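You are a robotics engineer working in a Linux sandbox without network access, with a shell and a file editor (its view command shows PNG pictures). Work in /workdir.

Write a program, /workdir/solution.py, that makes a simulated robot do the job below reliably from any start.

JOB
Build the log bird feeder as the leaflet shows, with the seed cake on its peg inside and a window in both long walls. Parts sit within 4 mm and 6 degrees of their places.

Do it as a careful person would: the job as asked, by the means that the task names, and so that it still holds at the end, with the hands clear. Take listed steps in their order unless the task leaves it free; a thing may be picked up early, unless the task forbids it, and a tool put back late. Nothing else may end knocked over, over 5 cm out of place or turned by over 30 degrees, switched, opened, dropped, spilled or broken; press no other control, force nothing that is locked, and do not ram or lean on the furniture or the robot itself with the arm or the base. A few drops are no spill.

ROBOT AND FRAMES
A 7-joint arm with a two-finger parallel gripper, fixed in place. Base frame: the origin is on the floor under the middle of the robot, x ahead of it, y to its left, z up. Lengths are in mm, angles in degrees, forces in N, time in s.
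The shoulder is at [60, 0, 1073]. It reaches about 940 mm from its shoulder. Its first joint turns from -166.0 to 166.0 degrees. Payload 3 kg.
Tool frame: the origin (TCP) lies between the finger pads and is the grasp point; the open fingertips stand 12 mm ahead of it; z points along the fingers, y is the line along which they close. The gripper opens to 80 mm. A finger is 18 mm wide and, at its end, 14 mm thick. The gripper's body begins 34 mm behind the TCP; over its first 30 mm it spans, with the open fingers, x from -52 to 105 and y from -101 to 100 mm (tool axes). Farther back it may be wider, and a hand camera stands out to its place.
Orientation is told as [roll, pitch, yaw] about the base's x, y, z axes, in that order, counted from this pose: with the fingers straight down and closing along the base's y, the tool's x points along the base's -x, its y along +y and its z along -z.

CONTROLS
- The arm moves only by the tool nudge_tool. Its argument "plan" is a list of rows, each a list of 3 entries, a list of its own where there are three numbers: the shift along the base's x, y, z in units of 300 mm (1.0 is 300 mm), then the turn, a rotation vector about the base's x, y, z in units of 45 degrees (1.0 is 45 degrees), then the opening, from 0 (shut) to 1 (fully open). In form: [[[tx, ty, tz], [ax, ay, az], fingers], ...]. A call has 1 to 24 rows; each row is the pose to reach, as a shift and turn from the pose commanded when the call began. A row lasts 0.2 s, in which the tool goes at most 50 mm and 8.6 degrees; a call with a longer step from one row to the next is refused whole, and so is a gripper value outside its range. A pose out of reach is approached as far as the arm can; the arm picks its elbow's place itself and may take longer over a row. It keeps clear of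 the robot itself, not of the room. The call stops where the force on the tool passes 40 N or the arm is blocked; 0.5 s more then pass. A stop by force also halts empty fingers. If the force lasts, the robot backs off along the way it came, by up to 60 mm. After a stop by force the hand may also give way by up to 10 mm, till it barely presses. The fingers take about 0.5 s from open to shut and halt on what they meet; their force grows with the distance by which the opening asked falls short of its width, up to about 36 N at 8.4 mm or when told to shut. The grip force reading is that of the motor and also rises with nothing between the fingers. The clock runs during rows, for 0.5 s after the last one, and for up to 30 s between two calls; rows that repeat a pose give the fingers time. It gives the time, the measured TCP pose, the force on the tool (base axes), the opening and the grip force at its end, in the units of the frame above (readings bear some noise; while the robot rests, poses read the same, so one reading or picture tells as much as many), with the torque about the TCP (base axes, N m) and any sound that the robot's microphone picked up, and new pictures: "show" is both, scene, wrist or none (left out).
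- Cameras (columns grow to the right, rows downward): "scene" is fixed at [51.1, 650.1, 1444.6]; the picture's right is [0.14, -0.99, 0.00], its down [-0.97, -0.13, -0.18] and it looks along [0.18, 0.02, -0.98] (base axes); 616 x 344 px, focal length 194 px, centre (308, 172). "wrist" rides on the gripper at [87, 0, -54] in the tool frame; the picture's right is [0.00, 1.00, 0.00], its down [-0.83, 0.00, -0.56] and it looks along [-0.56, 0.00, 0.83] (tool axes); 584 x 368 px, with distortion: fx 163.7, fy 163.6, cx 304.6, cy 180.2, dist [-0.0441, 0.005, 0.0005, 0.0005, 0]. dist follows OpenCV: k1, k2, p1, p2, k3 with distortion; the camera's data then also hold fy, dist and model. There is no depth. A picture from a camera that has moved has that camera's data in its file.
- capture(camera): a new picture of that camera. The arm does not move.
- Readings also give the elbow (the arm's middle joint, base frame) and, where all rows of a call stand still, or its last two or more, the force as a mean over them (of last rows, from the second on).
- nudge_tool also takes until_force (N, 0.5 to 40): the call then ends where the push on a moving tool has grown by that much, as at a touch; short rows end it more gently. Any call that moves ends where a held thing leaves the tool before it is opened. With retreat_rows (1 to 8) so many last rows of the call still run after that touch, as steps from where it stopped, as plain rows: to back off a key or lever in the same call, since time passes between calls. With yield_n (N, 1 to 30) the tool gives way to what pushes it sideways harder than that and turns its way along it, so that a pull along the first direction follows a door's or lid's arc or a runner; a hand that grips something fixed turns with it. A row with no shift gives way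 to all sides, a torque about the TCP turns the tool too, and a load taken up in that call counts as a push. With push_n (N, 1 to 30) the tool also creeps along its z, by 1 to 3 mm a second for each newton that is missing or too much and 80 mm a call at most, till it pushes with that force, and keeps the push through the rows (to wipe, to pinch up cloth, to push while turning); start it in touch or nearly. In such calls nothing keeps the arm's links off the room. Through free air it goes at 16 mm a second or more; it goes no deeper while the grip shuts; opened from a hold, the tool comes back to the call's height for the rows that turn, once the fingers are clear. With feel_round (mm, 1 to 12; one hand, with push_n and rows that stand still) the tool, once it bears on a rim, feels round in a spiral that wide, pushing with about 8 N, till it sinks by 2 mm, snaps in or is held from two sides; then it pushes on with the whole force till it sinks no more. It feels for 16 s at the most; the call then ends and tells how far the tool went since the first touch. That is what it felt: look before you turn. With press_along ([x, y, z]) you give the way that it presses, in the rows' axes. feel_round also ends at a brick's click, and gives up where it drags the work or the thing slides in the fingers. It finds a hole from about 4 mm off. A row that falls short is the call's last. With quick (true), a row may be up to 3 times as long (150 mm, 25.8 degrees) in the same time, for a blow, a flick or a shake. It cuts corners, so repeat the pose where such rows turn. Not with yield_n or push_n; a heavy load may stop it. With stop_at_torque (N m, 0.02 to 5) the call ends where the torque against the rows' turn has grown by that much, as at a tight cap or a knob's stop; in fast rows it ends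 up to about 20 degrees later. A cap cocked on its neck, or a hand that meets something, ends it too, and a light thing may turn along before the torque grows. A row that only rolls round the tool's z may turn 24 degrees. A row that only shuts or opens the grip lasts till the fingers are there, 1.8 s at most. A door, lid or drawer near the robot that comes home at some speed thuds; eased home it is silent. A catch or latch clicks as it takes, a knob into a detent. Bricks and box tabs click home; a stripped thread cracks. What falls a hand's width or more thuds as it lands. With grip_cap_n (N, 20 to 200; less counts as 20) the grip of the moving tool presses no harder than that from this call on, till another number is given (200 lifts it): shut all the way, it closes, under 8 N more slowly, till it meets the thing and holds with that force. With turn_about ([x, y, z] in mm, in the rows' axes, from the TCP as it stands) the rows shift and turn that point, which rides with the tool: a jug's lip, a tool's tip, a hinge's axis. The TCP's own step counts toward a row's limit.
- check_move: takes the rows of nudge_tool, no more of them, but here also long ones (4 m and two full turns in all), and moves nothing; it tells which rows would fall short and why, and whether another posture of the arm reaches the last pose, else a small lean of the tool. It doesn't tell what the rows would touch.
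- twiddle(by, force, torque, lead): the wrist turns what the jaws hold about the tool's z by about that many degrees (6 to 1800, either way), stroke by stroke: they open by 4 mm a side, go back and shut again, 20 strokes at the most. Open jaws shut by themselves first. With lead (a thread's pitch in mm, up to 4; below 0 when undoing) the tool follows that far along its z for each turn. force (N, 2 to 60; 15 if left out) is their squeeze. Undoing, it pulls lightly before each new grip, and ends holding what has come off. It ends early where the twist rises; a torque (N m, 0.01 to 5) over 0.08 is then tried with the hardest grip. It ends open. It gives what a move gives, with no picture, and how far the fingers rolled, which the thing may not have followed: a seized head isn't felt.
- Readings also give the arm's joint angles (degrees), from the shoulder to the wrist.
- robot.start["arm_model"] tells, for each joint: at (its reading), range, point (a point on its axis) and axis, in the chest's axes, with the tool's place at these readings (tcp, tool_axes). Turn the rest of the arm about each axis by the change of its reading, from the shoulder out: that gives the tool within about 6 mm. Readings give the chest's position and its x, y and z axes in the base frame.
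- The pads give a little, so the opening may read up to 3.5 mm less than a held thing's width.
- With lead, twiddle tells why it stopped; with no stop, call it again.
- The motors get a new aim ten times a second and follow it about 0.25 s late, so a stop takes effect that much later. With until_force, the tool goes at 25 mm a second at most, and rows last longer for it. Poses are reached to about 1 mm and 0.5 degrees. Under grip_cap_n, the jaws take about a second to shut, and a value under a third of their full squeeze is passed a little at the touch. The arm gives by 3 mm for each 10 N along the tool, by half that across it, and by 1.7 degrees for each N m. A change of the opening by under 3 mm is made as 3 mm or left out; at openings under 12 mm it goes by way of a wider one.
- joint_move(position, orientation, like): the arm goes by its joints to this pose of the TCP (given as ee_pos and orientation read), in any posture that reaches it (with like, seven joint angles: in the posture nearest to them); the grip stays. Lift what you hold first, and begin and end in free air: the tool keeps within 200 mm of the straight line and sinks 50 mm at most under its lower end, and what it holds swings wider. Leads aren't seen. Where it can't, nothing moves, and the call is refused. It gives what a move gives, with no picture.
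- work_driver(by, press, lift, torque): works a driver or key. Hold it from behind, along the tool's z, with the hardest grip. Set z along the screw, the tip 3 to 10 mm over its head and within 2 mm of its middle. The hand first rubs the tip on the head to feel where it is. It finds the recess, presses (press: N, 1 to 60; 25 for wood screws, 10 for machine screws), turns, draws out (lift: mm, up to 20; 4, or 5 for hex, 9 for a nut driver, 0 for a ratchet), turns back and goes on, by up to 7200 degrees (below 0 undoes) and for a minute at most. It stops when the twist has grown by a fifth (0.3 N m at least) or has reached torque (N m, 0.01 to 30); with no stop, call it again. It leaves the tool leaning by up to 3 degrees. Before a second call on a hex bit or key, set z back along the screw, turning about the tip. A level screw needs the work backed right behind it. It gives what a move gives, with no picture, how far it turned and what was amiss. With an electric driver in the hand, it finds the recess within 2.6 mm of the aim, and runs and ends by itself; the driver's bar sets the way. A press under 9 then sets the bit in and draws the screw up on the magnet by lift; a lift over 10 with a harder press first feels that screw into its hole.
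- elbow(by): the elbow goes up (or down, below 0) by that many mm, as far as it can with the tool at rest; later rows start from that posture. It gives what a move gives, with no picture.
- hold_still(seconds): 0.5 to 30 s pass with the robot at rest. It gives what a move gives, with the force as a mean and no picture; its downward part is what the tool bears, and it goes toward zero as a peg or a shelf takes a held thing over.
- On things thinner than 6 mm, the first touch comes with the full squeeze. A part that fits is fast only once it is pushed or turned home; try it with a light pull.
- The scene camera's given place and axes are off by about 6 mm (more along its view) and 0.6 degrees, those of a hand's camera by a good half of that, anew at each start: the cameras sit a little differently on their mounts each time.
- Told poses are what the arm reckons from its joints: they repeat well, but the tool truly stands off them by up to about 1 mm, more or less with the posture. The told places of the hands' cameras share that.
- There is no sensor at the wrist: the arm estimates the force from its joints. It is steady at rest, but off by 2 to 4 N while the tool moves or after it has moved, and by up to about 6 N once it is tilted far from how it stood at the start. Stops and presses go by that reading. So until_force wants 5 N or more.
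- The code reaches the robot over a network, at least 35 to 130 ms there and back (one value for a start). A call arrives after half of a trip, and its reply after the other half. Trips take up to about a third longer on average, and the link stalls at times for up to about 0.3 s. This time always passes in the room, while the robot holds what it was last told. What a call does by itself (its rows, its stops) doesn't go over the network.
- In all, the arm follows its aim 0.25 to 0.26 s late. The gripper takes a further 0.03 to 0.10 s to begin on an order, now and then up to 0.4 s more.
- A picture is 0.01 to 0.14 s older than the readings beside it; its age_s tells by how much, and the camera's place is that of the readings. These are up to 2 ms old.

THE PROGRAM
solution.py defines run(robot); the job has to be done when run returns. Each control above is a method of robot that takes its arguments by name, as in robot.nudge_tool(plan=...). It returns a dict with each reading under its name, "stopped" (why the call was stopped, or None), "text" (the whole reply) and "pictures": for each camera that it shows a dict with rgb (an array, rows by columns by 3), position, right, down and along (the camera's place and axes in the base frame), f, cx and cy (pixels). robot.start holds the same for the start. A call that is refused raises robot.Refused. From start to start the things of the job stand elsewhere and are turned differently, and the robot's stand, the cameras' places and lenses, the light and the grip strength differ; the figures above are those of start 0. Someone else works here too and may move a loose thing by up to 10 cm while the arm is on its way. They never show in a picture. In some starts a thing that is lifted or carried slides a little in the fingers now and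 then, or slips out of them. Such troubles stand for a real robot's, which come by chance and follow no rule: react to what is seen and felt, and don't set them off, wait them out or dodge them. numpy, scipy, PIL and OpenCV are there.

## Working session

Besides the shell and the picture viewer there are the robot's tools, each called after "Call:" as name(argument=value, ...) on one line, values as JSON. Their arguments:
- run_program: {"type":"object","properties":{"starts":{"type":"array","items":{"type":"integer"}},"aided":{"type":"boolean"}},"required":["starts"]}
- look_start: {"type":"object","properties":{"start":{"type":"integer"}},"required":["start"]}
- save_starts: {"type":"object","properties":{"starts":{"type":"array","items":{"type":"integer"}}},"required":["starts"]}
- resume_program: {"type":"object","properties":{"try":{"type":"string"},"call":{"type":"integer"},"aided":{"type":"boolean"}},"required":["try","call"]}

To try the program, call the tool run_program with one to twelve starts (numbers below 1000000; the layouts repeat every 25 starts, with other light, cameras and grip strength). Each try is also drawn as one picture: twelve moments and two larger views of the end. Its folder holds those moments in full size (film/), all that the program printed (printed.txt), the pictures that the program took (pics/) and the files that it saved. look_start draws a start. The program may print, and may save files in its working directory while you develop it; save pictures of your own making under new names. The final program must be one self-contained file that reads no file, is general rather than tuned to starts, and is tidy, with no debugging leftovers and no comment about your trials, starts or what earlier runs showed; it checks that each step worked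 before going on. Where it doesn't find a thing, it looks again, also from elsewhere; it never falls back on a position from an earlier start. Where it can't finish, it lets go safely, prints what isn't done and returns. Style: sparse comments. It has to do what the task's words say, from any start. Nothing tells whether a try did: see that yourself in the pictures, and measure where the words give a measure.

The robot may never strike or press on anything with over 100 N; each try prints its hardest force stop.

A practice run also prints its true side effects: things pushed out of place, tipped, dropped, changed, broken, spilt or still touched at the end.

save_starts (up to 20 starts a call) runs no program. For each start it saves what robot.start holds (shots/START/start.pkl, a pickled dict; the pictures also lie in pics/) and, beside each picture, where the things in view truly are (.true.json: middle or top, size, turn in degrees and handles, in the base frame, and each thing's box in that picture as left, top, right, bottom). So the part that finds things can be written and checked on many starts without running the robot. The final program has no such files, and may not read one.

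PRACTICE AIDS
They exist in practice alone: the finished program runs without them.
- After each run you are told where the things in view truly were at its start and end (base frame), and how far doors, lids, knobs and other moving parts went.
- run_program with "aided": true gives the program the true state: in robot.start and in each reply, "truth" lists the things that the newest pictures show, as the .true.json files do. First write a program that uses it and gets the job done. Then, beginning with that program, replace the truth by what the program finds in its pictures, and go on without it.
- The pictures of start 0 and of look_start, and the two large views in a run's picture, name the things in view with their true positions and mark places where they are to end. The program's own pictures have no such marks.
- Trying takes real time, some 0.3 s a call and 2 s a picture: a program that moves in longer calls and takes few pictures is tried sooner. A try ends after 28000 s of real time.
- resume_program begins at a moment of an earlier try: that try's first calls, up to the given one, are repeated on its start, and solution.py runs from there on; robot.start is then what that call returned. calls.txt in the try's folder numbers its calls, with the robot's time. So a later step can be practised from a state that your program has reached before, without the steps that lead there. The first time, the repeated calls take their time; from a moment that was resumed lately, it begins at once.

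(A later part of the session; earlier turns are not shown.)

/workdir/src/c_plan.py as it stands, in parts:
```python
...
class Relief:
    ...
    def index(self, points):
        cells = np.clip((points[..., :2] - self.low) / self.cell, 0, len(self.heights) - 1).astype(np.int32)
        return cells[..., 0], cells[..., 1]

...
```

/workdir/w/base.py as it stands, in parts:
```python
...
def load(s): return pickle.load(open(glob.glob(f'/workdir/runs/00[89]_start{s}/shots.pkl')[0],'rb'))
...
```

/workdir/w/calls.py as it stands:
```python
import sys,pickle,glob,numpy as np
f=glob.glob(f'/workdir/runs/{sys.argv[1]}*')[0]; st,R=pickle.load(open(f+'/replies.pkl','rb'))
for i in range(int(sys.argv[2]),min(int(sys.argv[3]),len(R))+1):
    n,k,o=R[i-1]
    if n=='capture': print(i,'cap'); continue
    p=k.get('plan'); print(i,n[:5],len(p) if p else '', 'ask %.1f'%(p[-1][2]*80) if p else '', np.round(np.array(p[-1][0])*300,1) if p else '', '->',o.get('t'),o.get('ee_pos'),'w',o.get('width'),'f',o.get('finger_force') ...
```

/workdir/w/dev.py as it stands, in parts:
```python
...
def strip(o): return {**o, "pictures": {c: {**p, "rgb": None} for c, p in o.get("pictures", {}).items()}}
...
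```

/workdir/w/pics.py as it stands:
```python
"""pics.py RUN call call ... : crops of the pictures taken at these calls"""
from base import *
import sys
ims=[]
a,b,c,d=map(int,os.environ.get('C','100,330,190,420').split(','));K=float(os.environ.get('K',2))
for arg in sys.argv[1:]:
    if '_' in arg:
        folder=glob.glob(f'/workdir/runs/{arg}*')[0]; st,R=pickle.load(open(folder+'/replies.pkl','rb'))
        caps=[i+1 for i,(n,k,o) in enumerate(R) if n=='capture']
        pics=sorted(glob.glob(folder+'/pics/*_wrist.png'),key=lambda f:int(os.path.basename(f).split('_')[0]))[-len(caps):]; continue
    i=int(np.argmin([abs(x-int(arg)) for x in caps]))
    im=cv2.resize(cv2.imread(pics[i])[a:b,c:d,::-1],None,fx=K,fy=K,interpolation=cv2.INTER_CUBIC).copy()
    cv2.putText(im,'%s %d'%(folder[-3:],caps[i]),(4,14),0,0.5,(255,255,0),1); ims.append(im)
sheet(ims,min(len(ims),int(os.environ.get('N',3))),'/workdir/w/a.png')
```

```bash
cd /workdir; grep -c gone runs/028_*/log.txt; cat runs/028_*/log.txt | grep -v gone | sort -k3,3n -k5,5n -k1,1n | sed 's/moved [0-9.]* 5[01]\.[0-9]\/0\.[0-9]//; s/shake//; s/ up//; s/ask //; s/yaw //'
```

```text
runs/028_start107/log.txt:0
runs/028_start130/log.txt:0
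runs/028_start141/log.txt:1
runs/028_start142/log.txt:0
runs/028_start143/log.txt:1
runs/028_start146/log.txt:8
107 h 14.5 45 -176  47.9/0.4 44.7/1.7! | 44.7/2.3 44.7/1.7  44.7/1.9
107 h 14.5 45 175  48.2/0.7 44.7/0.0! | 45.1/1.7 45.1/1.4  45.1/1.5
130 h 14.5 45 166  41.6/5.3 39.8/8.3! | 46.0/3.2 45.3/1.4  45.1/1.3
130 h 14.5 45 178  48.2/0.7! 40.0/10.4! | 40.3/10.6 45.1/0.0  45.1/0.1!
141 h 14.5 45 -171  46.6/2.3 44.2/2.5! | 44.2/2.5 44.2/2.1  44.2/2.3
141 h 14.5 45 164  48.4/0.1 44.2/2.2! | 44.2/1.5 44.2/2.0  44.2/1.6
142 h 14.5 45 -166  47.9/0.9 44.5/2.0! | 44.5/1.7 44.5/1.6  44.5/1.7
142 h 14.5 45 -169  46.2/0.9 45.6/0.0 | 45.2/1.7 45.2/0.9  45.2/1.9
146 h 14.5 45 -168  47.1/1.6! 44.0/3.0! | 43.9/2.3 43.9/2.9  43.9/2.9
146 h 14.5 45 173  48.2/1.1 45.0/5.7 | 39.3/12.7 44.9/0.9  45.2/0.6
107 h 14.5 47.5 -175  47.7/0.2 | 47.6/1.0! 47.7/1.0  47.6/0.7
107 h 14.5 47.5 159  47.7/1.1 | 47.7/0.8 47.6/1.1!  47.7/1.1
130 h 14.5 47.5 174  48.0/2.0 | 48.0/1.2 48.0/1.4  48.0/1.6
130 h 14.5 47.5 178  47.5/1.8! | 47.5/2.3 47.3/1.5  47.3/1.9
141 h 14.5 47.5 -170  47.2/0.1! | 47.5/1.0 47.5/0.8  47.5/1.0
141 h 14.5 47.5 165  46.5/1.3 | 46.4/1.0 46.4/0.6  46.4/1.3
142 h 14.5 47.5 -162  45.6/1.2 | 48.6/0.0 48.6/0.1  48.6/0.0
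142 h 14.5 47.5 169  47.3/1.4 | 47.3/0.6 47.3/0.4  47.3/1.3
143 h 14.5 47.5 179  46.6/1.7! | 46.6/1.7 46.9/2.2  46.9/2.8
146 h 14.5 47.5 -179  47.6/1.1! | 47.6/1.4 47.7/0.8  47.9/2.2
146 h 14.5 47.5 177  46.1/1.5 | 46.1/1.4 46.1/1.2  46.2/2.2
107 h 17 45 -175  46.9/1.5 44.7/1.7! | 44.7/2.2 44.7/2.1  44.7/2.0
107 h 17 45 174  48.4/1.1 45.1/1.2! | 45.4/2.0 45.4/2.3  45.4/1.7
130 h 17 45 170  46.6/1.8 44.7/2.4! | 44.7/2.1 44.4/1.8  44.4/2.3
130 h 17 45 172  46.4/1.6 41.4/0.1! | 54.8/0.5 45.3/1.0  46.2/5.3
141 h 17 45 -177  47.1/1.5! 44.5/0.1! | 45.1/2.2 45.1/1.6  45.1/2.0
141 h 17 45 168  46.0/1.2 43.8/1.9 | 43.8/1.8 43.8/2.4  43.8/2.7
142 h 17 45 179  47.9/0.5 44.5/1.4! | 44.5/1.3 44.5/1.5  44.5/1.0
142 h 17 45 179  48.6/0.6 44.9/1.3! | 44.9/1.4 44.9/1.0  44.9/1.1
143 h 17 45 -161  48.2/0.6 41.0/0.4! | 41.5/13.6 44.8/0.1  44.8/0.1!
107 h 17 47.5 172  46.1/1.7 | 45.9/1.2 45.9/1.4  45.9/1.4
107 h 17 47.5 178  47.6/1.2! | 47.6/0.7 47.5/0.4  47.5/0.7
130 h 17 47.5 -172  47.3/1.9! | 47.3/1.1 47.3/0.7  47.3/1.6
130 h 17 47.5 171  47.5/1.1 | 47.5/0.6 47.5/0.6  48.4/2.8
141 h 17 47.5 -170  46.9/1.1! | 46.9/1.6 46.9/1.0  46.9/1.1
141 h 17 47.5 171  47.4/0.8 | 47.5/0.6 47.9/2.2  47.9/2.2
142 h 17 47.5 -161  48.3/2.5 | 48.3/2.2 48.3/2.2  47.9/1.7
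142 h 17 47.5 -174  47.3/1.1! | 47.3/0.5 47.3/0.6  47.3/0.7
143 h 17 47.5 -171  47.3/1.6 | 47.4/1.9! 47.0/1.6  46.9/0.9
146 h 17 47.5 176  47.3/0.8 | 47.4/0.8 47.4/0.8  48.2/3.3
107 h 20 45 167  48.7/2.8 44.9/2.8! | 44.7/2.8 44.7/3.2  44.2/2.0
107 h 20 45 171  48.4/0.1 44.9/2.4 | 45.2/3.1! 44.9/2.0!  44.9/1.8
130 h 20 45 -174  47.5/1.8! 44.9/0.0! | 44.9/2.4! 44.7/2.0  44.7/2.4
130 h 20 45 -177  47.5/2.4! 45.1/0.1! | 44.7/0.4 45.3/1.8  45.3/2.2
141 h 20 45 -168  48.3/2.0 43.2/2.7! | 43.2/3.0 43.2/2.6  43.2/2.7
141 h 20 45 165  48.1/0.0 45.1/0.0! | 45.0/0.1 44.9/0.0  44.9/0.1!
142 h 20 45 -158  46.2/2.6 44.5/0.1! | 45.6/3.0 45.2/2.5  45.2/3.2
142 h 20 45 -167  48.3/0.0 44.9/1.9! | 44.9/2.1 44.9/1.5  44.9/1.2
146 h 20 45 170  48.5/2.3 43.0/4.3! | 44.5/0.1 45.5/1.9  45.6/3.4
107 h 20 47.5 162  47.5/0.1! | 48.4/2.6 48.2/2.3  48.4/2.8
107 h 20 47.5 168  48.0/2.3 | 48.2/1.8 48.2/1.9  48.2/2.5
130 h 20 47.5 -171  47.5/0.2! | 47.7/0.1 47.5/0.1  47.5/0.0!
130 h 20 47.5 174  48.2/2.1 | 48.2/2.3 48.2/2.4  48.4/3.0
141 h 20 47.5 170  46.2/2.7 | 46.2/2.5 46.4/3.6  46.6/4.1
141 h 20 47.5 177  47.1/3.1 | 47.2/3.4 46.6/1.8  46.6/0.6
142 h 20 47.5 -163  47.9/1.4 | 47.9/0.9 47.9/0.8  47.9/0.7
142 h 20 47.5 -179  47.9/1.3 | 47.9/0.8 40.8/10.9!  47.9/0.1!
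107 h 27 45 -167  47.7/1.2 44.4/1.4! | 44.4/2.0 44.5/1.7  44.4/1.8
107 h 27 45 -177  46.8/1.9 44.4/2.4! | 44.4/2.3 44.4/1.3  44.4/1.8
130 h 27 45 -171  48.4/0.6 41.6/0.2! | 40.5/11.4 45.1/0.0  45.1/0.0!
130 h 27 45 172  48.4/0.6 43.8/3.3! | 43.6/2.4 43.6/2.5  43.3/1.7
141 h 27 45 -179  48.4/2.6 43.5/4.0! | 43.4/2.8 43.4/3.0  43.4/3.2
141 h 27 45 167  48.4/0.3 43.4/2.3! | 43.2/2.3 43.2/2.1  43.2/2.4
142 h 27 45 -164  47.9/1.3 44.5/1.5! | 44.5/1.5 44.5/1.3  44.5/1.3
142 h 27 45 -170  48.6/0.4 44.9/1.7! | 44.9/1.6 44.9/1.4  44.9/1.0
146 h 27 45 -175  46.4/2.1 45.2/1.6 | 45.2/1.2 45.1/0.9  45.3/1.6
107 h 27 47.5 165  47.7/1.1 | 47.7/1.2 47.5/1.1  47.6/1.2
107 h 27 47.5 171  47.5/1.8 | 47.5/0.6 47.5/0.9  47.5/0.6
130 h 27 47.5 166  47.1/1.7! | 46.9/1.5 46.9/0.7  46.9/1.3
130 h 27 47.5 170  48.2/1.8 | 48.2/1.9 48.2/1.8  48.0/1.2
141 h 27 47.5 164  40.4/8.7! | 47.7/0.6 47.7/0.6  47.7/0.5
142 h 27 47.5 -166  45.6/2.1 | 48.6/0.0 48.6/0.1  48.6/0.0!
142 h 27 47.5 -177  47.3/0.6 | 47.3/1.0 47.3/0.7  47.3/0.9
146 h 27 47.5 167  47.6/1.2! | 47.6/1.1 47.6/1.2  47.5/0.9
```

```bash
cd /workdir; for s in 129 130 134 144 146; do echo "## $s"; grep survey runs/026_start$s/log.txt | cut -c1-420; done; sed -n '/192  293/,$p' runs/026_start129/log.txt | cut -c1-220 | head -12;  sed -n '/STEP 7/,$p' runs/026_start134/log.txt | cut -c1-200;  sed -n '/STEP 7/,$p' runs/026_start144/log.txt | cut -c1-170 | tail -42
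```

```text
## 129
  57   88  251 survey z 740.23 [-0.77 -0.03  3.93 -0.29 -0.07 -0.34] floor [358.11 494.51 757.48] 100.3 roof ha:73 roof ha:72 cake:68 ridge:74 perch:75 notch-u:70 notch-d:69 notch-d:67 gable:65 notch-u:63 gable:50 short l:70 short l:62 short l:61 short l:57 short l:56 short l:54
## 130
  75  116  307 survey z 740.47 [-1.46  0.45 -0.32  0.    0.14 -0.16] floor [374.93 475.56 757.72] 63.0 roof ha:78 roof ha:72 cake:73 ridge:73 perch:76 notch-d:69 notch-u:66 gable:65 notch-d:61 notch-d:32 short l:73 short l:72 short l:71 short l:60 short l:60 short l:58
## 134
  55   88  244 survey z 741.15 [ 2.79 -1.8   2.42 -0.13  0.58 -0.25] floor [496.64 475.09 758.4 ] -136.3 roof ha:80 roof ha:60 cake:59 ridge:73 perch:70 notch-u:69 notch-u:69 notch-d:62 notch-d:62 gable:46 notch-d:31 short l:76 short l:74 short l:67 short l:62 short l:59 short l:56
## 144
  53   86  233 survey z 739.80 [-0.67  1.    1.52 -0.07 -0.09  0.35] floor [510.87 458.41 757.05] -48.2 roof ha:74 roof ha:68 cake:58 ridge:66 perch:52 gable:70 notch-d:67 notch-u:66 notch-d:65 notch-u:62 notch-d:35 short l:73 short l:68 short l:67 short l:65 short l:62 short l:55
## 146
  71  110  288 survey z 739.16 [-2.75  0.51  6.65 -0.48  0.1   0.1 ] floor [494.15 442.01 756.41] -39.8 roof ha:76 roof ha:53 cake:65 ridge:88 perch:70 notch-u:72 notch-d:67 notch-d:59 gable:58 notch-u:55 short l:69 short l:66 short l:66 short l:64 short l:61 short l:58 gable:64
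 192  293  748 STOP stopped in row 9: the held thing left the tool; the commanded pose is now the measured one [277.7, 562.6, 853.7] [0.8, 2.0, -0.6] 0.0
 192  293  748   TRAVEL FAILED [616.89  58.55 836.    41.59  -0.2   -0.3 ] [602.05  68.85 853.7   29.45  -0.3   -0.4 ] [66.3, 27.0, 2.6, 116.1, -2.4, 36.6, -27.8] []
 193  293  748   SEARCH [(['notch-up log', 'notch-down log', 'gable'], 1)] [281.11 535.59 882.98]
 211  312  785   SEARCHED [] missing [(['notch-up log', 'notch-down log', 'gable'], 1)]
 211  312  785   SEARCH [(['notch-up log', 'notch-down log', 'gable'], 1)] [358.13 494.65 757.37]
 229  336  830   SEARCHED [] missing [(['notch-up log', 'notch-down log', 'gable'], 1)]
 229  336  830 END pics 72
 251  373  909 === STEP 7 gable
 251  373  909 pick gable [404. 551. 766.] c3.3 x18 z47 p-0 r0 open 40
 253  375  913   there True gable 0.66 [-0.07  0.06  0.   -0.   -0.   -0.07]
 256  380  921   grip 17.4 33.7
 259  383  934   held 0.55 [ 0.14  0.73  0.06  1.    0.14 -0.23] w 17.4
 259  383  934   house [-0.03 -0.19 -0.33 -0.   -0.    0.1 ]
 259  383  934   slot [ 0.09  0.33  0.    0.   -0.   -0.03]
 260  384  938   insert from [-0.11  0.21  9.16  0.   -0.06  0.09]
 261  386  943      down [ 0.45 -0.14 -0.61  0.    0.04  0.09] [0.2, -1.7, 3.0]
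 261  386  943   inserted
 265  390  953   house [ 0.25  0.15 -0.03 -0.   -0.   -0.06]
 265  390  953   slot [-0.12 -0.31  0.   -0.    0.   -0.01]
 265  390  953   seated 0.62 [0.19 0.2  0.   0.   0.   0.07]
 265  390  953   SEARCH [] [497.05 475.65 758.65]
 267  392  957   SEARCHED [] missing []
 267  392  957 END pics 73
 275  414  949   slot [ 0.19  1.06  0.    0.   -0.   -0.39]
 275  414  949   NOT SEATED 0.15 [ 0.35  0.14 -1.39  0.49  0.11  0.26]
 277  417  954   straighten [24.2, 41.8, 25.9, 88.8, -19.8, 54.1, -76.1] [45.6, 28.9, -0.6, 78.8, 1.2, 72.3, -87.3]
 277  417  954 pick gable [553. 499. 841.] c0.0 x0 z20 p-0 r0 open 40
 279  419  957   there False gable 0.15 [0. 0. 0. 0. 0. 0.]
 279  419  957   SEARCH [(['notch-up log', 'notch-down log', 'gable'], 1)] [552.96 498.76 840.63]
 283  425  968   SEARCHED [('gable', array([427.79, 609.96, 764.34]), 0.63, array([0., 0., 1.]))] missing []
 283  425  968   PICK FAILED 79.8
 283  425  969 pick gable [428. 610. 764.] c28.6 x-72 z20 p0 r-8 open 45
 285  432  977   there True gable 0.64 [-0.44 -0.33 -0.   -0.   -0.   -0.12]
 288  436  985   grip 17.8 21.8
 289  438  988   SET ASIDE
 290  438  990   held 0.32 [ 5.41  2.4   8.5  -0.15 -9.31  1.97] w 17.8
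 290  438  990   SLID gable 0.32 [ 5.41  2.4   8.5  -0.15 -9.31  1.97]
 292  440  996   held 0.42 [ 0.72 -0.11  0.18 -0.52 -0.39  0.4 ] w 17.8
 297  446 1007   there True gable 0.69 [-3.29 -3.75  0.   -0.   -0.   -2.02]
 297  446 1007 pick gable [374. 664. 764.] c0.0 x0 z20 p-0 r0 open 40
 299  448 1011   there True gable 0.64 [-0.33  0.12 -0.   -0.   -0.   -0.01]
 302  453 1019   grip 17.8 22.1
 306  462 1045   straighten [43.6, 40.5, 2.1, 90.0, -2.2, 49.0, -84.8] [46.5, 28.5, -1.4, 80.6, 0.3, 70.6, -86.0]
 307  464 1050   TRAVEL FAILED [702.2   45.28 858.12  86.34   0.2   -0.1 ] [702.92  45.26 866.05  86.44   0.3   -0.4 ] [46.1, 40.8, -0.9, 89.7, 0.3, 49.2, -86.5] []
 310  466 1057   held 0.52 [ 0.04  0.12  0.77  0.09  0.18 -0.23] w 17.8
 310  466 1057   house [ 0.64 -0.34 -0.   -0.    0.   -0.12]
 310  466 1057   slot [-0.17 -1.06  0.   -0.    0.   -0.4 ]
 311  468 1060   insert from [-0.62 -0.05  9.35  0.19 -0.02 -0.12]
 312  470 1065      down [-0.39 -0.31  5.45  0.19  0.18 -0.12] [-0.1, -1.8, 2.6]
 313  472 1072      ring [-0.14  0.13  5.35  0.19  0.18 -0.12] [1.8, -0.7, 3.1]
 314  475 1083      ring [-0.24 -0.41  5.15  0.29  0.18 -0.22] [1.7, -1.5, 4.2]
 315  478 1097      ring [ 0.99 -0.39  4.65  0.09  0.28 -0.32] [1.4, -0.8, 4.0]
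 316  479 1104      down [ 1.05 -0.14  4.35  0.19  0.28 -0.22] [-0.2, -1.9, 3.9]
 317  481 1112      ring [-0.31 -0.52  4.05  0.19  0.18 -0.22] [-0.3, -1.0, 3.6]
 318  484 1123      ring [ 0.53 -0.32  3.75  0.19  0.18 -0.22] [-0.6, -1.3, 3.5]
 319  487 1138      ring [ 1.05 -0.28  3.75 -0.01  0.08  0.08] [2.2, -1.5, 3.0]
 320  491 1154      ring [ 2.4  -0.87  3.25 -0.11 -0.22 -0.22] [2.4, -1.3, 1.9]
 321  492 1159      down [ 2.15 -0.78  1.35 -0.21  0.08 -0.22] [1.8, -1.9, 6.8]
 321  492 1159   inserted
 325  497 1171   house [-0.12  0.2  -0.13 -0.   -0.    0.02]
 325  497 1171   slot [ 0.13  1.05  0.    0.   -0.   -0.4 ]
 325  497 1171   seated 0.56 [-0.63 -1.16  0.    0.    0.    0.33]
 325  497 1171   SEARCH [] [510.26 459.27 757.1 ]
 327  500 1176   SEARCHED [] missing []
 327  500 1176 END pics 83
```

```bash
cd /workdir; sed -n '/STEP 7/,$p' runs/026_start144/log.txt | cut -c1-170 | head -22; cd w; python3 show.py 026_start144 | tr '|' '\n' | tail -22 | tr '\n' '|'; C=40,330,130,480 K=1.6 N=3 python3 pics.py 026_start144 261 267 275 310 026_start129 195 197
```

```text
 259  391  882 === STEP 7 gable
 259  391  883 pick gable [315. 500. 764.] c0.0 x0 z20 p-0 r0 open 40
 261  394  887   there True gable 0.62 [-0.28 -0.03 -0.   -0.   -0.   -0.04]
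 264  399  894   grip 17.8 22.0
 267  403  907   held 0.53 [-0.46  0.21 -0.74 -0.13  0.62 -0.02] w 17.8
 267  403  907   house [-0.08  0.81 -0.21 -0.   -0.    0.16]
 267  403  907   slot [-0.1  -1.09  0.   -0.    0.   -0.38]
 268  404  910   insert from [ 0.11 -0.16  9.22  0.07 -0.08  0.01]
 269  406  916      down [-0.22 -0.53  5.42  0.07  0.32  0.01] [0.0, -1.2, 1.6]
 270  408  925      ring [ 0.41  0.14  4.62  0.07 -0.18  0.01] [1.6, -0.8, 3.6]
 271  410  930      down [ 0.33 -0.19  2.12 -0.03 -0.28  0.11] [1.1, -1.9, 10.2]
 271  410  930   inserted
 275  414  949   house [-0.36 -0.49 -0.01 -0.   -0.   -0.16]
 275  414  949   slot [ 0.19  1.06  0.    0.   -0.   -0.39]
 275  414  949   NOT SEATED 0.15 [ 0.35  0.14 -1.39  0.49  0.11  0.26]
 277  417  954   straighten [24.2, 41.8, 25.9, 88.8, -19.8, 54.1, -76.1] [45.6, 28.9, -0.6, 78.8, 1.2, 72.3, -87.3]
 277  417  954 pick gable [553. 499. 841.] c0.0 x0 z20 p-0 r0 open 40
 279  419  957   there False gable 0.15 [0. 0. 0. 0. 0. 0.]
 279  419  957   SEARCH [(['notch-up log', 'notch-down log', 'gable'], 1)] [552.96 498.76 840.63]
 283  425  968   SEARCHED [('gable', array([427.79, 609.96, 764.34]), 0.63, array([0., 0., 1.]))] missing []
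 283  425  968   PICK FAILED 79.8
 283  425  969 pick gable [428. 610. 764.] c28.6 x-72 z20 p0 r-8 open 45
 59 slot  | 60 seated short l | 61 there perch | 62 held perch | 63 slot perch | 64 slot  | 65 seated perch | 66 there gable | 67 held gable | 68 slot gable | 69 slot  | 70 seated gable | 71 there gable | 72 there gable | 73 held gable | 74 held gable | 75 there gable | 76 there gable | 77 held gable | 78 slot gable | 79 slot  | 80 seated gable|
```

View /workdir/w/a.png

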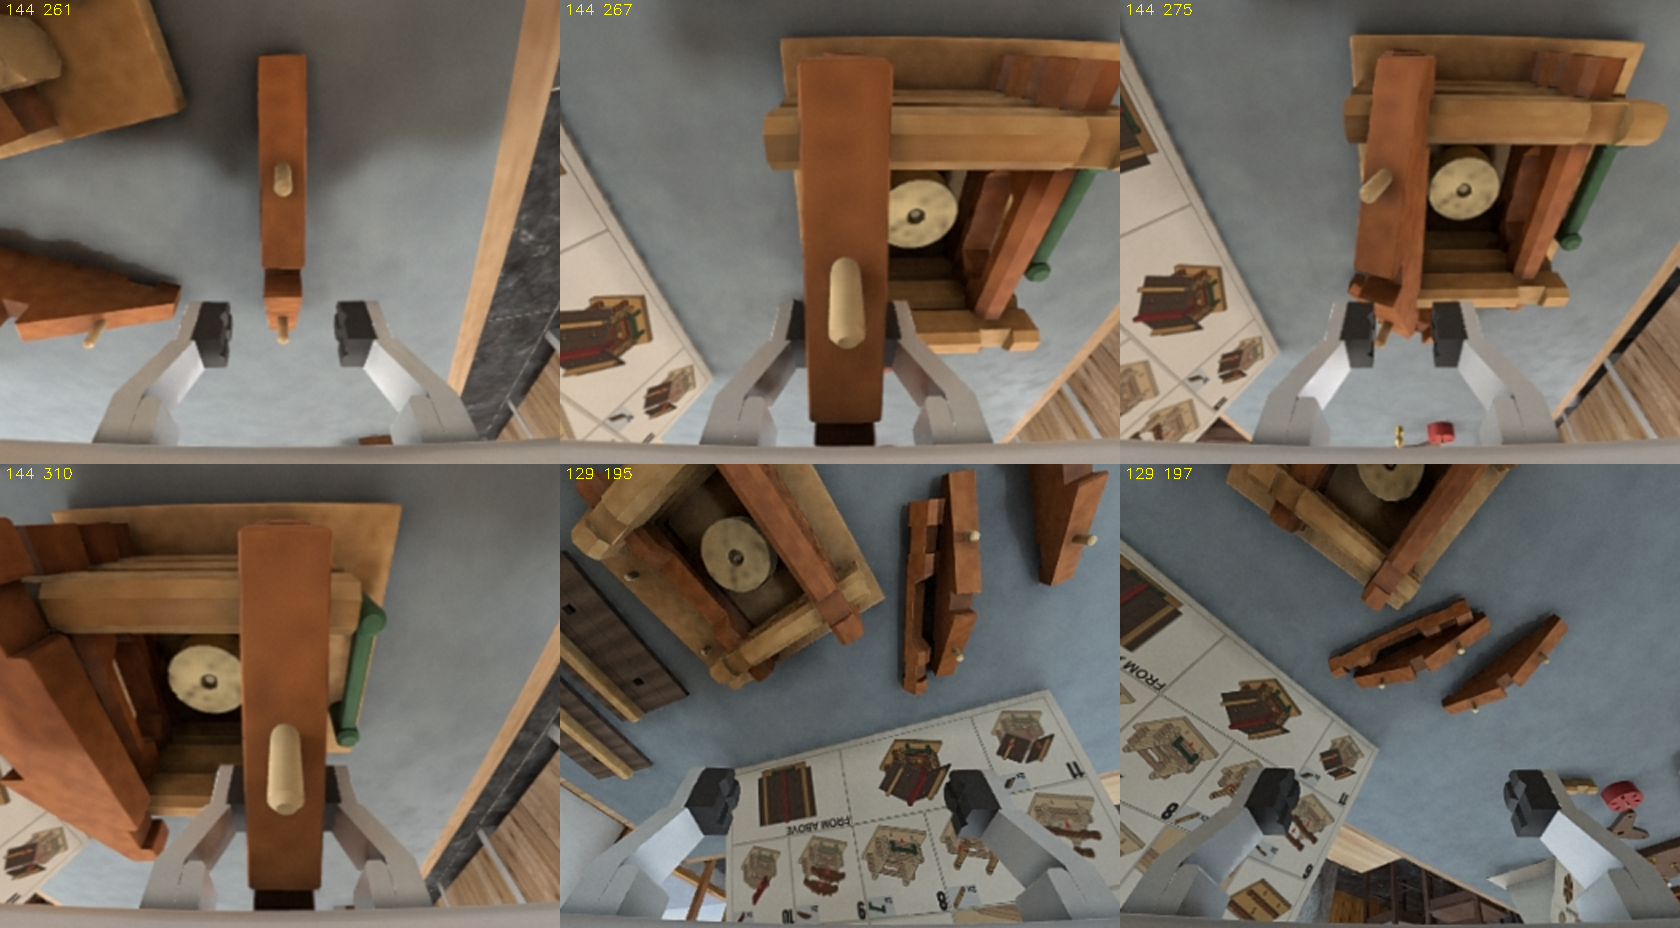

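```bash
cd /workdir; python3 w/calls.py 026_start144 265 276 | cut -c1-200; python3 w/calls.py 026_start144 303 311 | cut -c1-200; python3 - <<'EOF'
import pickle
st,R=pickle.load(open('/workdir/runs/026_start144/replies.pkl','rb'))
for i in (266,271,272,273,274,305,307): o=R[i-1][2]; print(i,o['joint angles'],o['orientation'],o['elbow'])
print(R[273][2]['text'][:900]); print(R[306][2]['text'][:900])
EOF
```

```text
265 nudge 3 ask 0.0 [ 0.  0. 30.] -> 400.1 [314.6, 500.9, 790.3] w 17.8 f 22.1 [0.7, 0.7, 0.7] 
266 nudge 12 ask 0.0 [239.2  -1.5  67.7] -> 403.1 [554.0, 499.9, 858.5] w 17.8 f 21.8 [0.5, 0.3, 0.9] 
267 cap
268 nudge 2 ask 0.0 [ -1.2   0.2 -10.9] -> 404.3 [553.0, 500.1, 847.4] w 17.8 f 22.1 [0.3, 0.4, 0.7] 
269 nudge 6 ask 0.0 [  0.   0. -11.] -> 406.1 [553.4, 500.2, 843.6] w 17.8 f 21.8 [0.0, -1.2, 1.6] stopped in row 6: the force on the tool chang
270 nudge 8 ask 0.0 [-0.5  0.5 -1.4] -> 408.3 [552.6, 500.1, 842.8] w 17.8 f 22.4 [1.6, -0.8, 3.6] 
271 nudge 4 ask 0.0 [ 0.  0. -6.] -> 409.6 [552.9, 500.2, 840.3] w 17.8 f 21.9 [1.1, -1.9, 10.2] 
272 nudge 4 ask 0.0 [1.3 0.1 4.4] -> 411.0 [553.1, 500.4, 840.6] w 17.8 f 22.1 [0.6, -0.8, 3.9] 
273 nudge 3 ask 22.0 [0. 0. 0.] -> 412.2 [553.6, 500.2, 840.0] w 21.8 f 0.4 [0.6, 0.5, 0.8] 
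274 nudge 5 ask 22.0 [ 0.2 -0.2 50. ] -> 413.8 [554.3, 499.5, 890.3] w 21.8 f 0.0 [-0.7, 0.3, -0.3] 
275 cap
276 nudge 4 ask 22.0 [  0.    0.  174.4] -> 415.4 [554.1, 500.4, 1064.6] w 21.8 f 0.0 [1.2, -0.6, 0.6] 
303 nudge 3 ask 0.0 [ 0.  0. 30.] -> 454.6 [373.4, 663.8, 790.9] w 17.8 f 21.8 [0.5, -0.7, -0.7] 
304 nudge 21 ask 0.0 [ 180.6 -164.6   68.3] -> 459.4 [554.6, 499.6, 867.2] w 17.8 f 22.1 [-0.9, -1.5, 14.0] 
305 nudge 5 ask 0.0 [  0.    0.  198.1] -> 461.0 [553.6, 499.1, 1056.8] w 17.8 f 22.6 [1.3, -0.9, 0.7] 
306 joint    -> 461.9 [554.0, 499.2, 1057.2] w 17.8 f 21.7 [0.7, -0.6, 0.2] 
307 nudge 7 ask 0.0 [ 1.000e-01  7.000e-01 -1.988e+02] -> 463.9 [554.8, 500.3, 866.3] w 17.8 f 22.2 [-1.2, -2.9, 15.6] 
308 nudge 1 ask 0.0 [ 0.  0. 30.] -> 464.8 [553.3, 500.1, 887.4] w 17.8 f 22.2 [1.2, -2.1, 1.5] 
309 nudge 5 ask 0.0 [-64.9 -58.7 -29. ] -> 466.4 [488.9, 440.8, 859.3] w 17.8 f 22.4 [0.7, 0.4, 0.9] 
310 cap
311 nudge 3 ask 0.0 [ -0.7  -1.3 -12. ] -> 467.8 [488.2, 439.7, 846.7] w 17.8 f 22.0 [0.7, -1.7, 1.0] 
266 [25.7, 44.5, 24.2, 88.8, -21.5, 51.3, -74.3] [0.0, 0.0, 131.6] [293.0, 150.0, 1245.0]
271 [25.4, 46.3, 24.2, 88.9, -21.5, 49.5, -74.6] [0.0, -1.0, 131.7] [298.9, 151.0, 1236.9]
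272 [25.5, 46.3, 24.2, 88.8, -21.5, 49.7, -74.7] [0.1, -1.0, 131.7] [298.9, 151.0, 1236.9]
273 [25.4, 46.5, 24.2, 88.7, -21.6, 49.7, -75.1] [0.1, -1.0, 132.2] [299.0, 151.2, 1236.0]
274 [24.2, 41.8, 25.9, 88.8, -19.8, 54.1, -76.1] [0.1, -1.0, 132.2] [288.0, 141.9, 1259.0]
305 [42.2, 28.5, 4.1, 80.6, -2.5, 70.7, -84.5] [-0.2, 0.3, 131.2] [221.0, 154.1, 1311.0]
307 [46.1, 40.8, -0.9, 89.7, 0.3, 49.2, -86.5] [-0.4, 0.3, 131.7] [247.0, 193.1, 1258.1]
t: 413.8
ee_pos: [554.3, 499.5, 890.3]
orientation: [0.1, -1.0, 132.2]
wrist_force: [-0.7, 0.3, -0.3]
torque: [0.0, -0.06, 0.15]
width: 21.8
finger_force: 0.0
joint angles: [24.2, 41.8, 25.9, 88.8, -19.8, 54.1, -76.1]
elbow: [288.0, 141.9, 1259.0]
joints allow a turn about the tool's z of: [230.0, -150.0]
chest position: [0.0, -0.0, 1073.2]
chest axes: [[1.0, 0.0, 0.0], [0.0, 1.0, 0.0], [0.0, 0.0, 1.0]]
t: 463.9
ee_pos: [554.8, 500.3, 866.3]
orientation: [-0.4, 0.3, 131.7]
wrist_force: [-1.2, -2.9, 15.6]
torque: [-0.06, 0.07, 0.07]
width: 17.8
finger_force: 22.2
joint angles: [46.1, 40.8, -0.9, 89.7, 0.3, 49.2, -86.5]
elbow: [247.0, 193.1, 1258.1]
joints allow a turn about the tool's z of: [230.0, -140.0]
chest position: [-0.3, -0.3, 1073.2]
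chest axes: [[1.0, 0.0, 0.0003], [0.0, 1.0, 0.0003], [-0.0003, -0.0003, 1.0]]
```

```bash
cd /workdir; cat > w/ins.py <<'EOF'
import re,glob,sys,numpy as np,collections
np.set_printoptions(precision=1,suppress=True,linewidth=200)
num=lambda l:np.array(re.findall(r'-?\d+\.?\d*',l[l.index('['):l.index(']')]),float)
T=collections.defaultdict(list)
for pat in sys.argv[1:]:
  for f in sorted(glob.glob(f'/workdir/runs/{pat}*/log.txt')):
    step=None;cur=None
    for l in open(f):
        w=l[15:].strip()
        if w.startswith('=== STEP'): step=w[9:]
        elif w.startswith('slot'): slot=num(w)
        elif w.startswith('insert from'): cur=dict(run=f.split('/')[-2][-3:],slot=slot,seq=[])
        elif w.startswith(('down','ring')) and cur: cur['seq'].append((w[0],num(w)))
        elif w.startswith(('seated','NOT SEATED')) and cur: cur['seat']=num(w); cur['ok']=w[0]=='s'; cur['sc']=float(re.findall(r'\d\.\d+',w)[0]); cur['slot2']=slot; T[step].append(cur); cur=None
for step,L in T.items():
    n=[sum(k=='r' for k,_ in c['seq']) for c in L]
    print(step,'n',len(L),'direct',sum(k==0 for k in n),'rings',sum(n),'final z',np.array([c['seq'][-1][1][2] for c in L]))
    print('    slot sd',np.std([c['slot'] for c in L],0)[[0,1,5]],'seat mean',np.mean([c['seat'] for c in L],0)[[0,1,5]],'sd',np.std([c['seat'] for c in L],0)[[0,1,5]],'score min %.2f'%min(c['sc'] for c in L))
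    for c,k in zip(L,n):
        if k and len(sys.argv)<5: print('      ',c['run'],'slot',c['slot'][[0,1,5]],' '.join('%s%.1f'%(a,v[2]) for a,v in c['seq']),'at',c['seq'][-1][1][[0,1,5]],'seat',c['seat'][[0,1,5]],'' if c['ok'] else 'NOT')
EOF
python3 w/ins.py 024 026 | grep -v '^ .*cake'
```

```text
0 cake n 22 direct 15 rings 12 final z [-2.3 -1.5 -1.1 -1.5 -1.8 -1.6 -0.1 -0.8 -1.4 -1.5 -0.2  0.1 -0.2  0.3  0.9 -1.2  1.9  0.8  0.4 -0.7 -0.2 -1.3]
    slot sd [0. 0. 0.] seat mean [ 0.7 -0.3  0. ] sd [1.2 0.9 0. ] score min 0.12
       101 slot [0. 0. 0.] d13.7 r12.6 d3.8 r3.3 r2.2 d-2.3 at [ 1.4 -0.1 -0. ] seat [ 2.4 -0.1  0. ] NOT
       107 slot [0. 0. 0.] d12.8 r10.7 d-1.8 at [0.3 0.5 0.2] seat [ 0.7 -2.8 -0. ] NOT
       111 slot [0. 0. 0.] d13.7 r12.6 d-0.8 at [-0.1 -0.3 -0.2] seat [2.2 0.1 0. ] NOT
       112 slot [0. 0. 0.] d14.4 r13.2 d-1.4 at [ 1.  -0.3 -0.1] seat [ 0.9  0.7 -0. ] NOT
       141 slot [0. 0. 0.] d4.6 r4.2 r3.8 d1.9 at [ 1.2  0.5 -0.1] seat [-0.6  1.4 -0. ] NOT
       142 slot [0. 0. 0.] d3.4 r2.0 d0.8 at [ 0.8  0.  -0.1] seat [ 0.4 -0.1  0. ] 
       146 slot [0. 0. 0.] d13.4 r12.0 d8.9 r8.7 r7.3 d-1.3 at [ 1.7  0.4 -0.1] seat [ 1.8  0.2 -0.1] 
1 short log n 22 direct 17 rings 6 final z [ 0.2 -0.3 -0.2  0.6  0.5  0.4  0.5  0.4  0.7  0.2  0.8  0.5  0.3  0.5  0.4  0.3  0.5 -0.   0.1  0.6  0.4 -0. ]
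    slot sd [0. 0. 0.] seat mean [ 0.  -0.1 -0. ] sd [0.3 0.2 0.2] score min 0.61
       110 slot [0. 0. 0.] d5.6 r5.6 r3.8 d-0.2 at [ 1.3 -0.4 -0.4] seat [-0.8  0.  -0.4] 
       110 slot [0. 0. 0.] d6.2 r4.3 d0.6 at [ 0.3 -0.2 -0.3] seat [-0.2 -0.3 -0.2] 
       113 slot [0. 0. 0.] d6.1 r5.0 d0.5 at [ 0.8 -0.7  0.1] seat [-0.3 -0.   0.1] 
       130 slot [0. 0. 0.] d6.2 r4.7 d0.5 at [ 0.6 -0.   0.3] seat [0.3 0.2 0.1] 
       134 slot [0. 0. 0.] d5.5 r3.9 d0.5 at [ 0.5 -0.2  0.1] seat [ 0.1 -0.1 -0.1] 
2 notch-up log n 20 direct 13 rings 10 final z [-0.1 -0.1  0.5 -0.1  0.2  0.1  0.4  0.1  0.2  0.8  0.1 -0.   0.4  0.1  0.9  0.6 -0.3 -0.1  0.1 -0.4]
    slot sd [0.2 0.2 0.2] seat mean [ 0.  -0.1 -0.1] sd [0.3 0.3 0.3] score min 0.53
       101 slot [-0.   0.1 -0.3] d5.0 r3.2 d-0.1 at [-0.1 -0.8 -0.1] seat [-0.1 -0.2  0.4] 
       101 slot [-0.1  0.1 -0.3] d5.4 r3.7 d-0.1 at [ 0.9  0.5 -0.1] seat [0.5 0.2 0.5] 
       110 slot [ 0.1 -0.4 -0.3] d5.7 r4.6 d-0.1 at [0.1 0.1 0.2] seat [ 0.  -0.5 -0.2] 
       125 slot [ 0.1 -0.2 -0. ] d5.2 r4.3 d0.1 at [ 0.7 -0.2 -0.3] seat [ 0.1 -0.3 -0.1] 
       130 slot [-0.   0.3 -0. ] d5.5 r3.9 d0.1 at [ 0.7 -0.   0. ] seat [0.2 0.1 0.1] 
       134 slot [-0.   0.1  0.3] d5.6 r5.1 r3.1 d-0.0 at [ 0.8 -0.1 -0. ] seat [-0.   0.5 -0.2] 
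       144 slot [-0.1 -0.2  0.3] d6.1 r6.0 r6.1 r4.9 d0.1 at [ 0.9 -0.2 -0.4] seat [ 0.2 -0.1 -0.1] 
3 short log n 18 direct 15 rings 4 final z [ 0.5  0.6  0.4  0.8  0.8  0.6  0.7  0.2  1.6  0.8  0.1  0.  -0.1  0.1  0.8  0.4  0.4  0.5]
    slot sd [0.3 0.3 0.3] seat mean [-0.3 -0.  -0.1] sd [0.5 0.4 0.4] score min 0.60
       125 slot [-0.3  0.  -0.1] d6.0 r4.0 d0.7 at [ 0.1 -0.7 -0.2] seat [-0.4 -0.4 -0.3] 
       142 slot [-0.1 -0.   0.5] d6.0 r5.7 r3.7 d-0.1 at [ 1.3 -0.4 -0.4] seat [ 0.6  0.4 -0.5] 
       142 slot [0.4 0.  0.3] d5.0 r3.8 d0.1 at [ 0.8  0.  -0.1] seat [-0.5 -0.5 -0.6] 
4 notch-down log n 17 direct 15 rings 3 final z [ 0.2 -0.5  0.1 -0.   0.2 -0.1  0.3 -0.2  2.2  0.3 -0.1  0.5  0.3  0.1 -0.1  0.1  0.3]
    slot sd [0.4 0.5 0.2] seat mean [-0.1 -0.1 -0. ] sd [0.3 0.3 0.2] score min 0.57
       143 slot [ 0.8  0.8 -0.2] d2.5 r2.4 r1.0 d0.1 at [ 0.6 -0.1 -0.1] seat [-0.5  0.1 -0.3] 
       144 slot [ 0.2 -0.5  0. ] d2.6 r1.2 d0.1 at [0.3 0.3 0. ] seat [-0.1  0.2  0.1] 
5 short log n 16 direct 15 rings 1 final z [ 0.4  0.2  0.6  0.5  0.6  0.6 -0.   0.1  0.   0.2  0.1  0.1  0.3 -0.1  0.3  0.4]
    slot sd [0.5 0.3 0.2] seat mean [-0.  -0.1 -0. ] sd [0.4 0.3 0.3] score min 0.59
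       101 slot [ 0.3 -0.   0.5] d4.9 r3.8 d0.4 at [ 0.8 -0.5  0.1] seat [-0.4 -0.1 -0.5] 
6 perch n 8 direct 5 rings 3 final z [0.4 0.2 0.9 1.5 0.9 1.5 1.1 0.8]
    slot sd [0. 0. 0.] seat mean [ 0.  -0.1 -0. ] sd [0.2 0.3 0.1] score min 0.43
       101 slot [0. 0. 0.] d12.0 r10.0 d0.4 at [ 0.2 -0.3 -0.2] seat [-0.1  0.2  0. ] 
       110 slot [0. 0. 0.] d11.1 r9.2 d0.2 at [ 0.   0.1 -0. ] seat [ 0.4  0.3 -0.2] 
       125 slot [0. 0. 0.] d12.3 r10.5 d1.5 at [ 0.3 -0.3  0.3] seat [ 0.2 -0.1  0.1] 
7 gable n 15 direct 12 rings 10 final z [-0.1 -0.8 -0.2 -0.5 -0.8 -0.8 -0.5 -0.  -0.6 -0.7 -0.2 -1.2  0.8  2.1  1.4]
    slot sd [0.4 0.5 0.2] seat mean [ 0.1 -0.2 -0. ] sd [0.3 0.6 0.2] score min 0.15
       143 slot [ 0.7  0.5 -0. ] d4.5 r4.4 r2.5 d-1.2 at [ 1.4 -0.4 -0.1] seat [-0.3  0.8 -0.2] 
       144 slot [-0.1 -1.1 -0.4] d5.4 r4.6 d2.1 at [ 0.3 -0.2  0.1] seat [0.3 0.1 0.3] NOT
       144 slot [-0.2 -1.1 -0.4] d5.5 r5.3 r5.2 r4.7 d4.3 r4.0 r3.8 r3.8 r3.2 d1.4 at [ 2.1 -0.8 -0.2] seat [-0.6 -1.2  0.3] 
8 ridge n 6 direct 6 rings 0 final z [0.6 0.9 0.5 0.2 0.9 0.8]
    slot sd [0.4 0.4 0.3] seat mean [-0.3 -0.2 -0.1] sd [0.3 0.7 0.2] score min 0.72
9 roof half n 12 direct 9 rings 4 final z [ 0.6  0.  -0.3  1.3 -0.1  0.6  0.5  0.4  0.9  0.7  0.8  0.5]
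    slot sd [0.4 0.5 0.2] seat mean [ 0.   0.9 -0.2] sd [0.8 0.5 0.2] score min 0.57
       101 slot [ 0.1 -0.6  0. ] d14.6 r13.5 d0.0 at [ 0.7 -0.7 -0.1] seat [ 0.9  0.8 -0. ] 
       113 slot [-0.8 -0.7 -0. ] d14.4 r11.8 d-0.1 at [-0.1  0.5 -0.2] seat [ 0.1  1.3 -0.2] 
       125 slot [ 0.1 -0.4  0.3] d15.9 r15.2 r14.1 d0.5 at [ 1.4 -0.7  0.2] seat [-2.   1.6 -0.1] 
```

```bash
cd /workdir/w
sed -n '/STEP 2/,$p' ../runs/026_start146/log.txt | cut -c1-170 | tail -12; C=0,300,60,540 K=1.15 N=3 python3 pics.py 026_start146 140 142 144 026_start130 50 52 54 026_start134 51 53 267
```

```text
 136  208  512   slot [ 0.1  -0.38 -0.    0.   -0.    0.03]
 136  208  512   seated 0.65 [ 0.23 -0.68  0.    0.    0.   -0.1 ]
 138  212  515   straighten [11.7, 47.4, 34.8, 93.6, -19.9, 48.7, -88.8] [36.8, 25.7, 4.2, 83.8, 9.0, 72.8, -102.3]
 138  212  516 pick notch-up log [219. 838. 751.] c6.9 x-36 z20 p-10 r0 open 40
 140  216  523   there False notch-up log 0.75 [0. 0. 0. 0. 0. 0.]
 140  216  523   SEARCH [(['notch-up log', 'notch-down log', 'gable'], 1)] [219.02 837.54 751.16]
 147  225  536   straighten [80.4, 62.9, 7.2, 23.6, -6.8, 93.4, -65.6] [80.2, 59.4, 6.4, 28.8, -5.9, 91.9, -65.6]
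 161  240  563   SEARCHED [] missing [(['notch-up log', 'notch-down log', 'gable'], 1)]
 161  240  563   PICK FAILED 79.6
 161  240  563   SEARCH [(['notch-up log', 'notch-down log', 'gable'], 1)] [492.63 442.12 756.4 ]
 179  266  603   SEARCHED [('notch-down log', array([-63.73, 780.13, 751.16]), 0.5, array([-0.,  0.,  1.]))] missing []
 179  266  603 END pics 66
```

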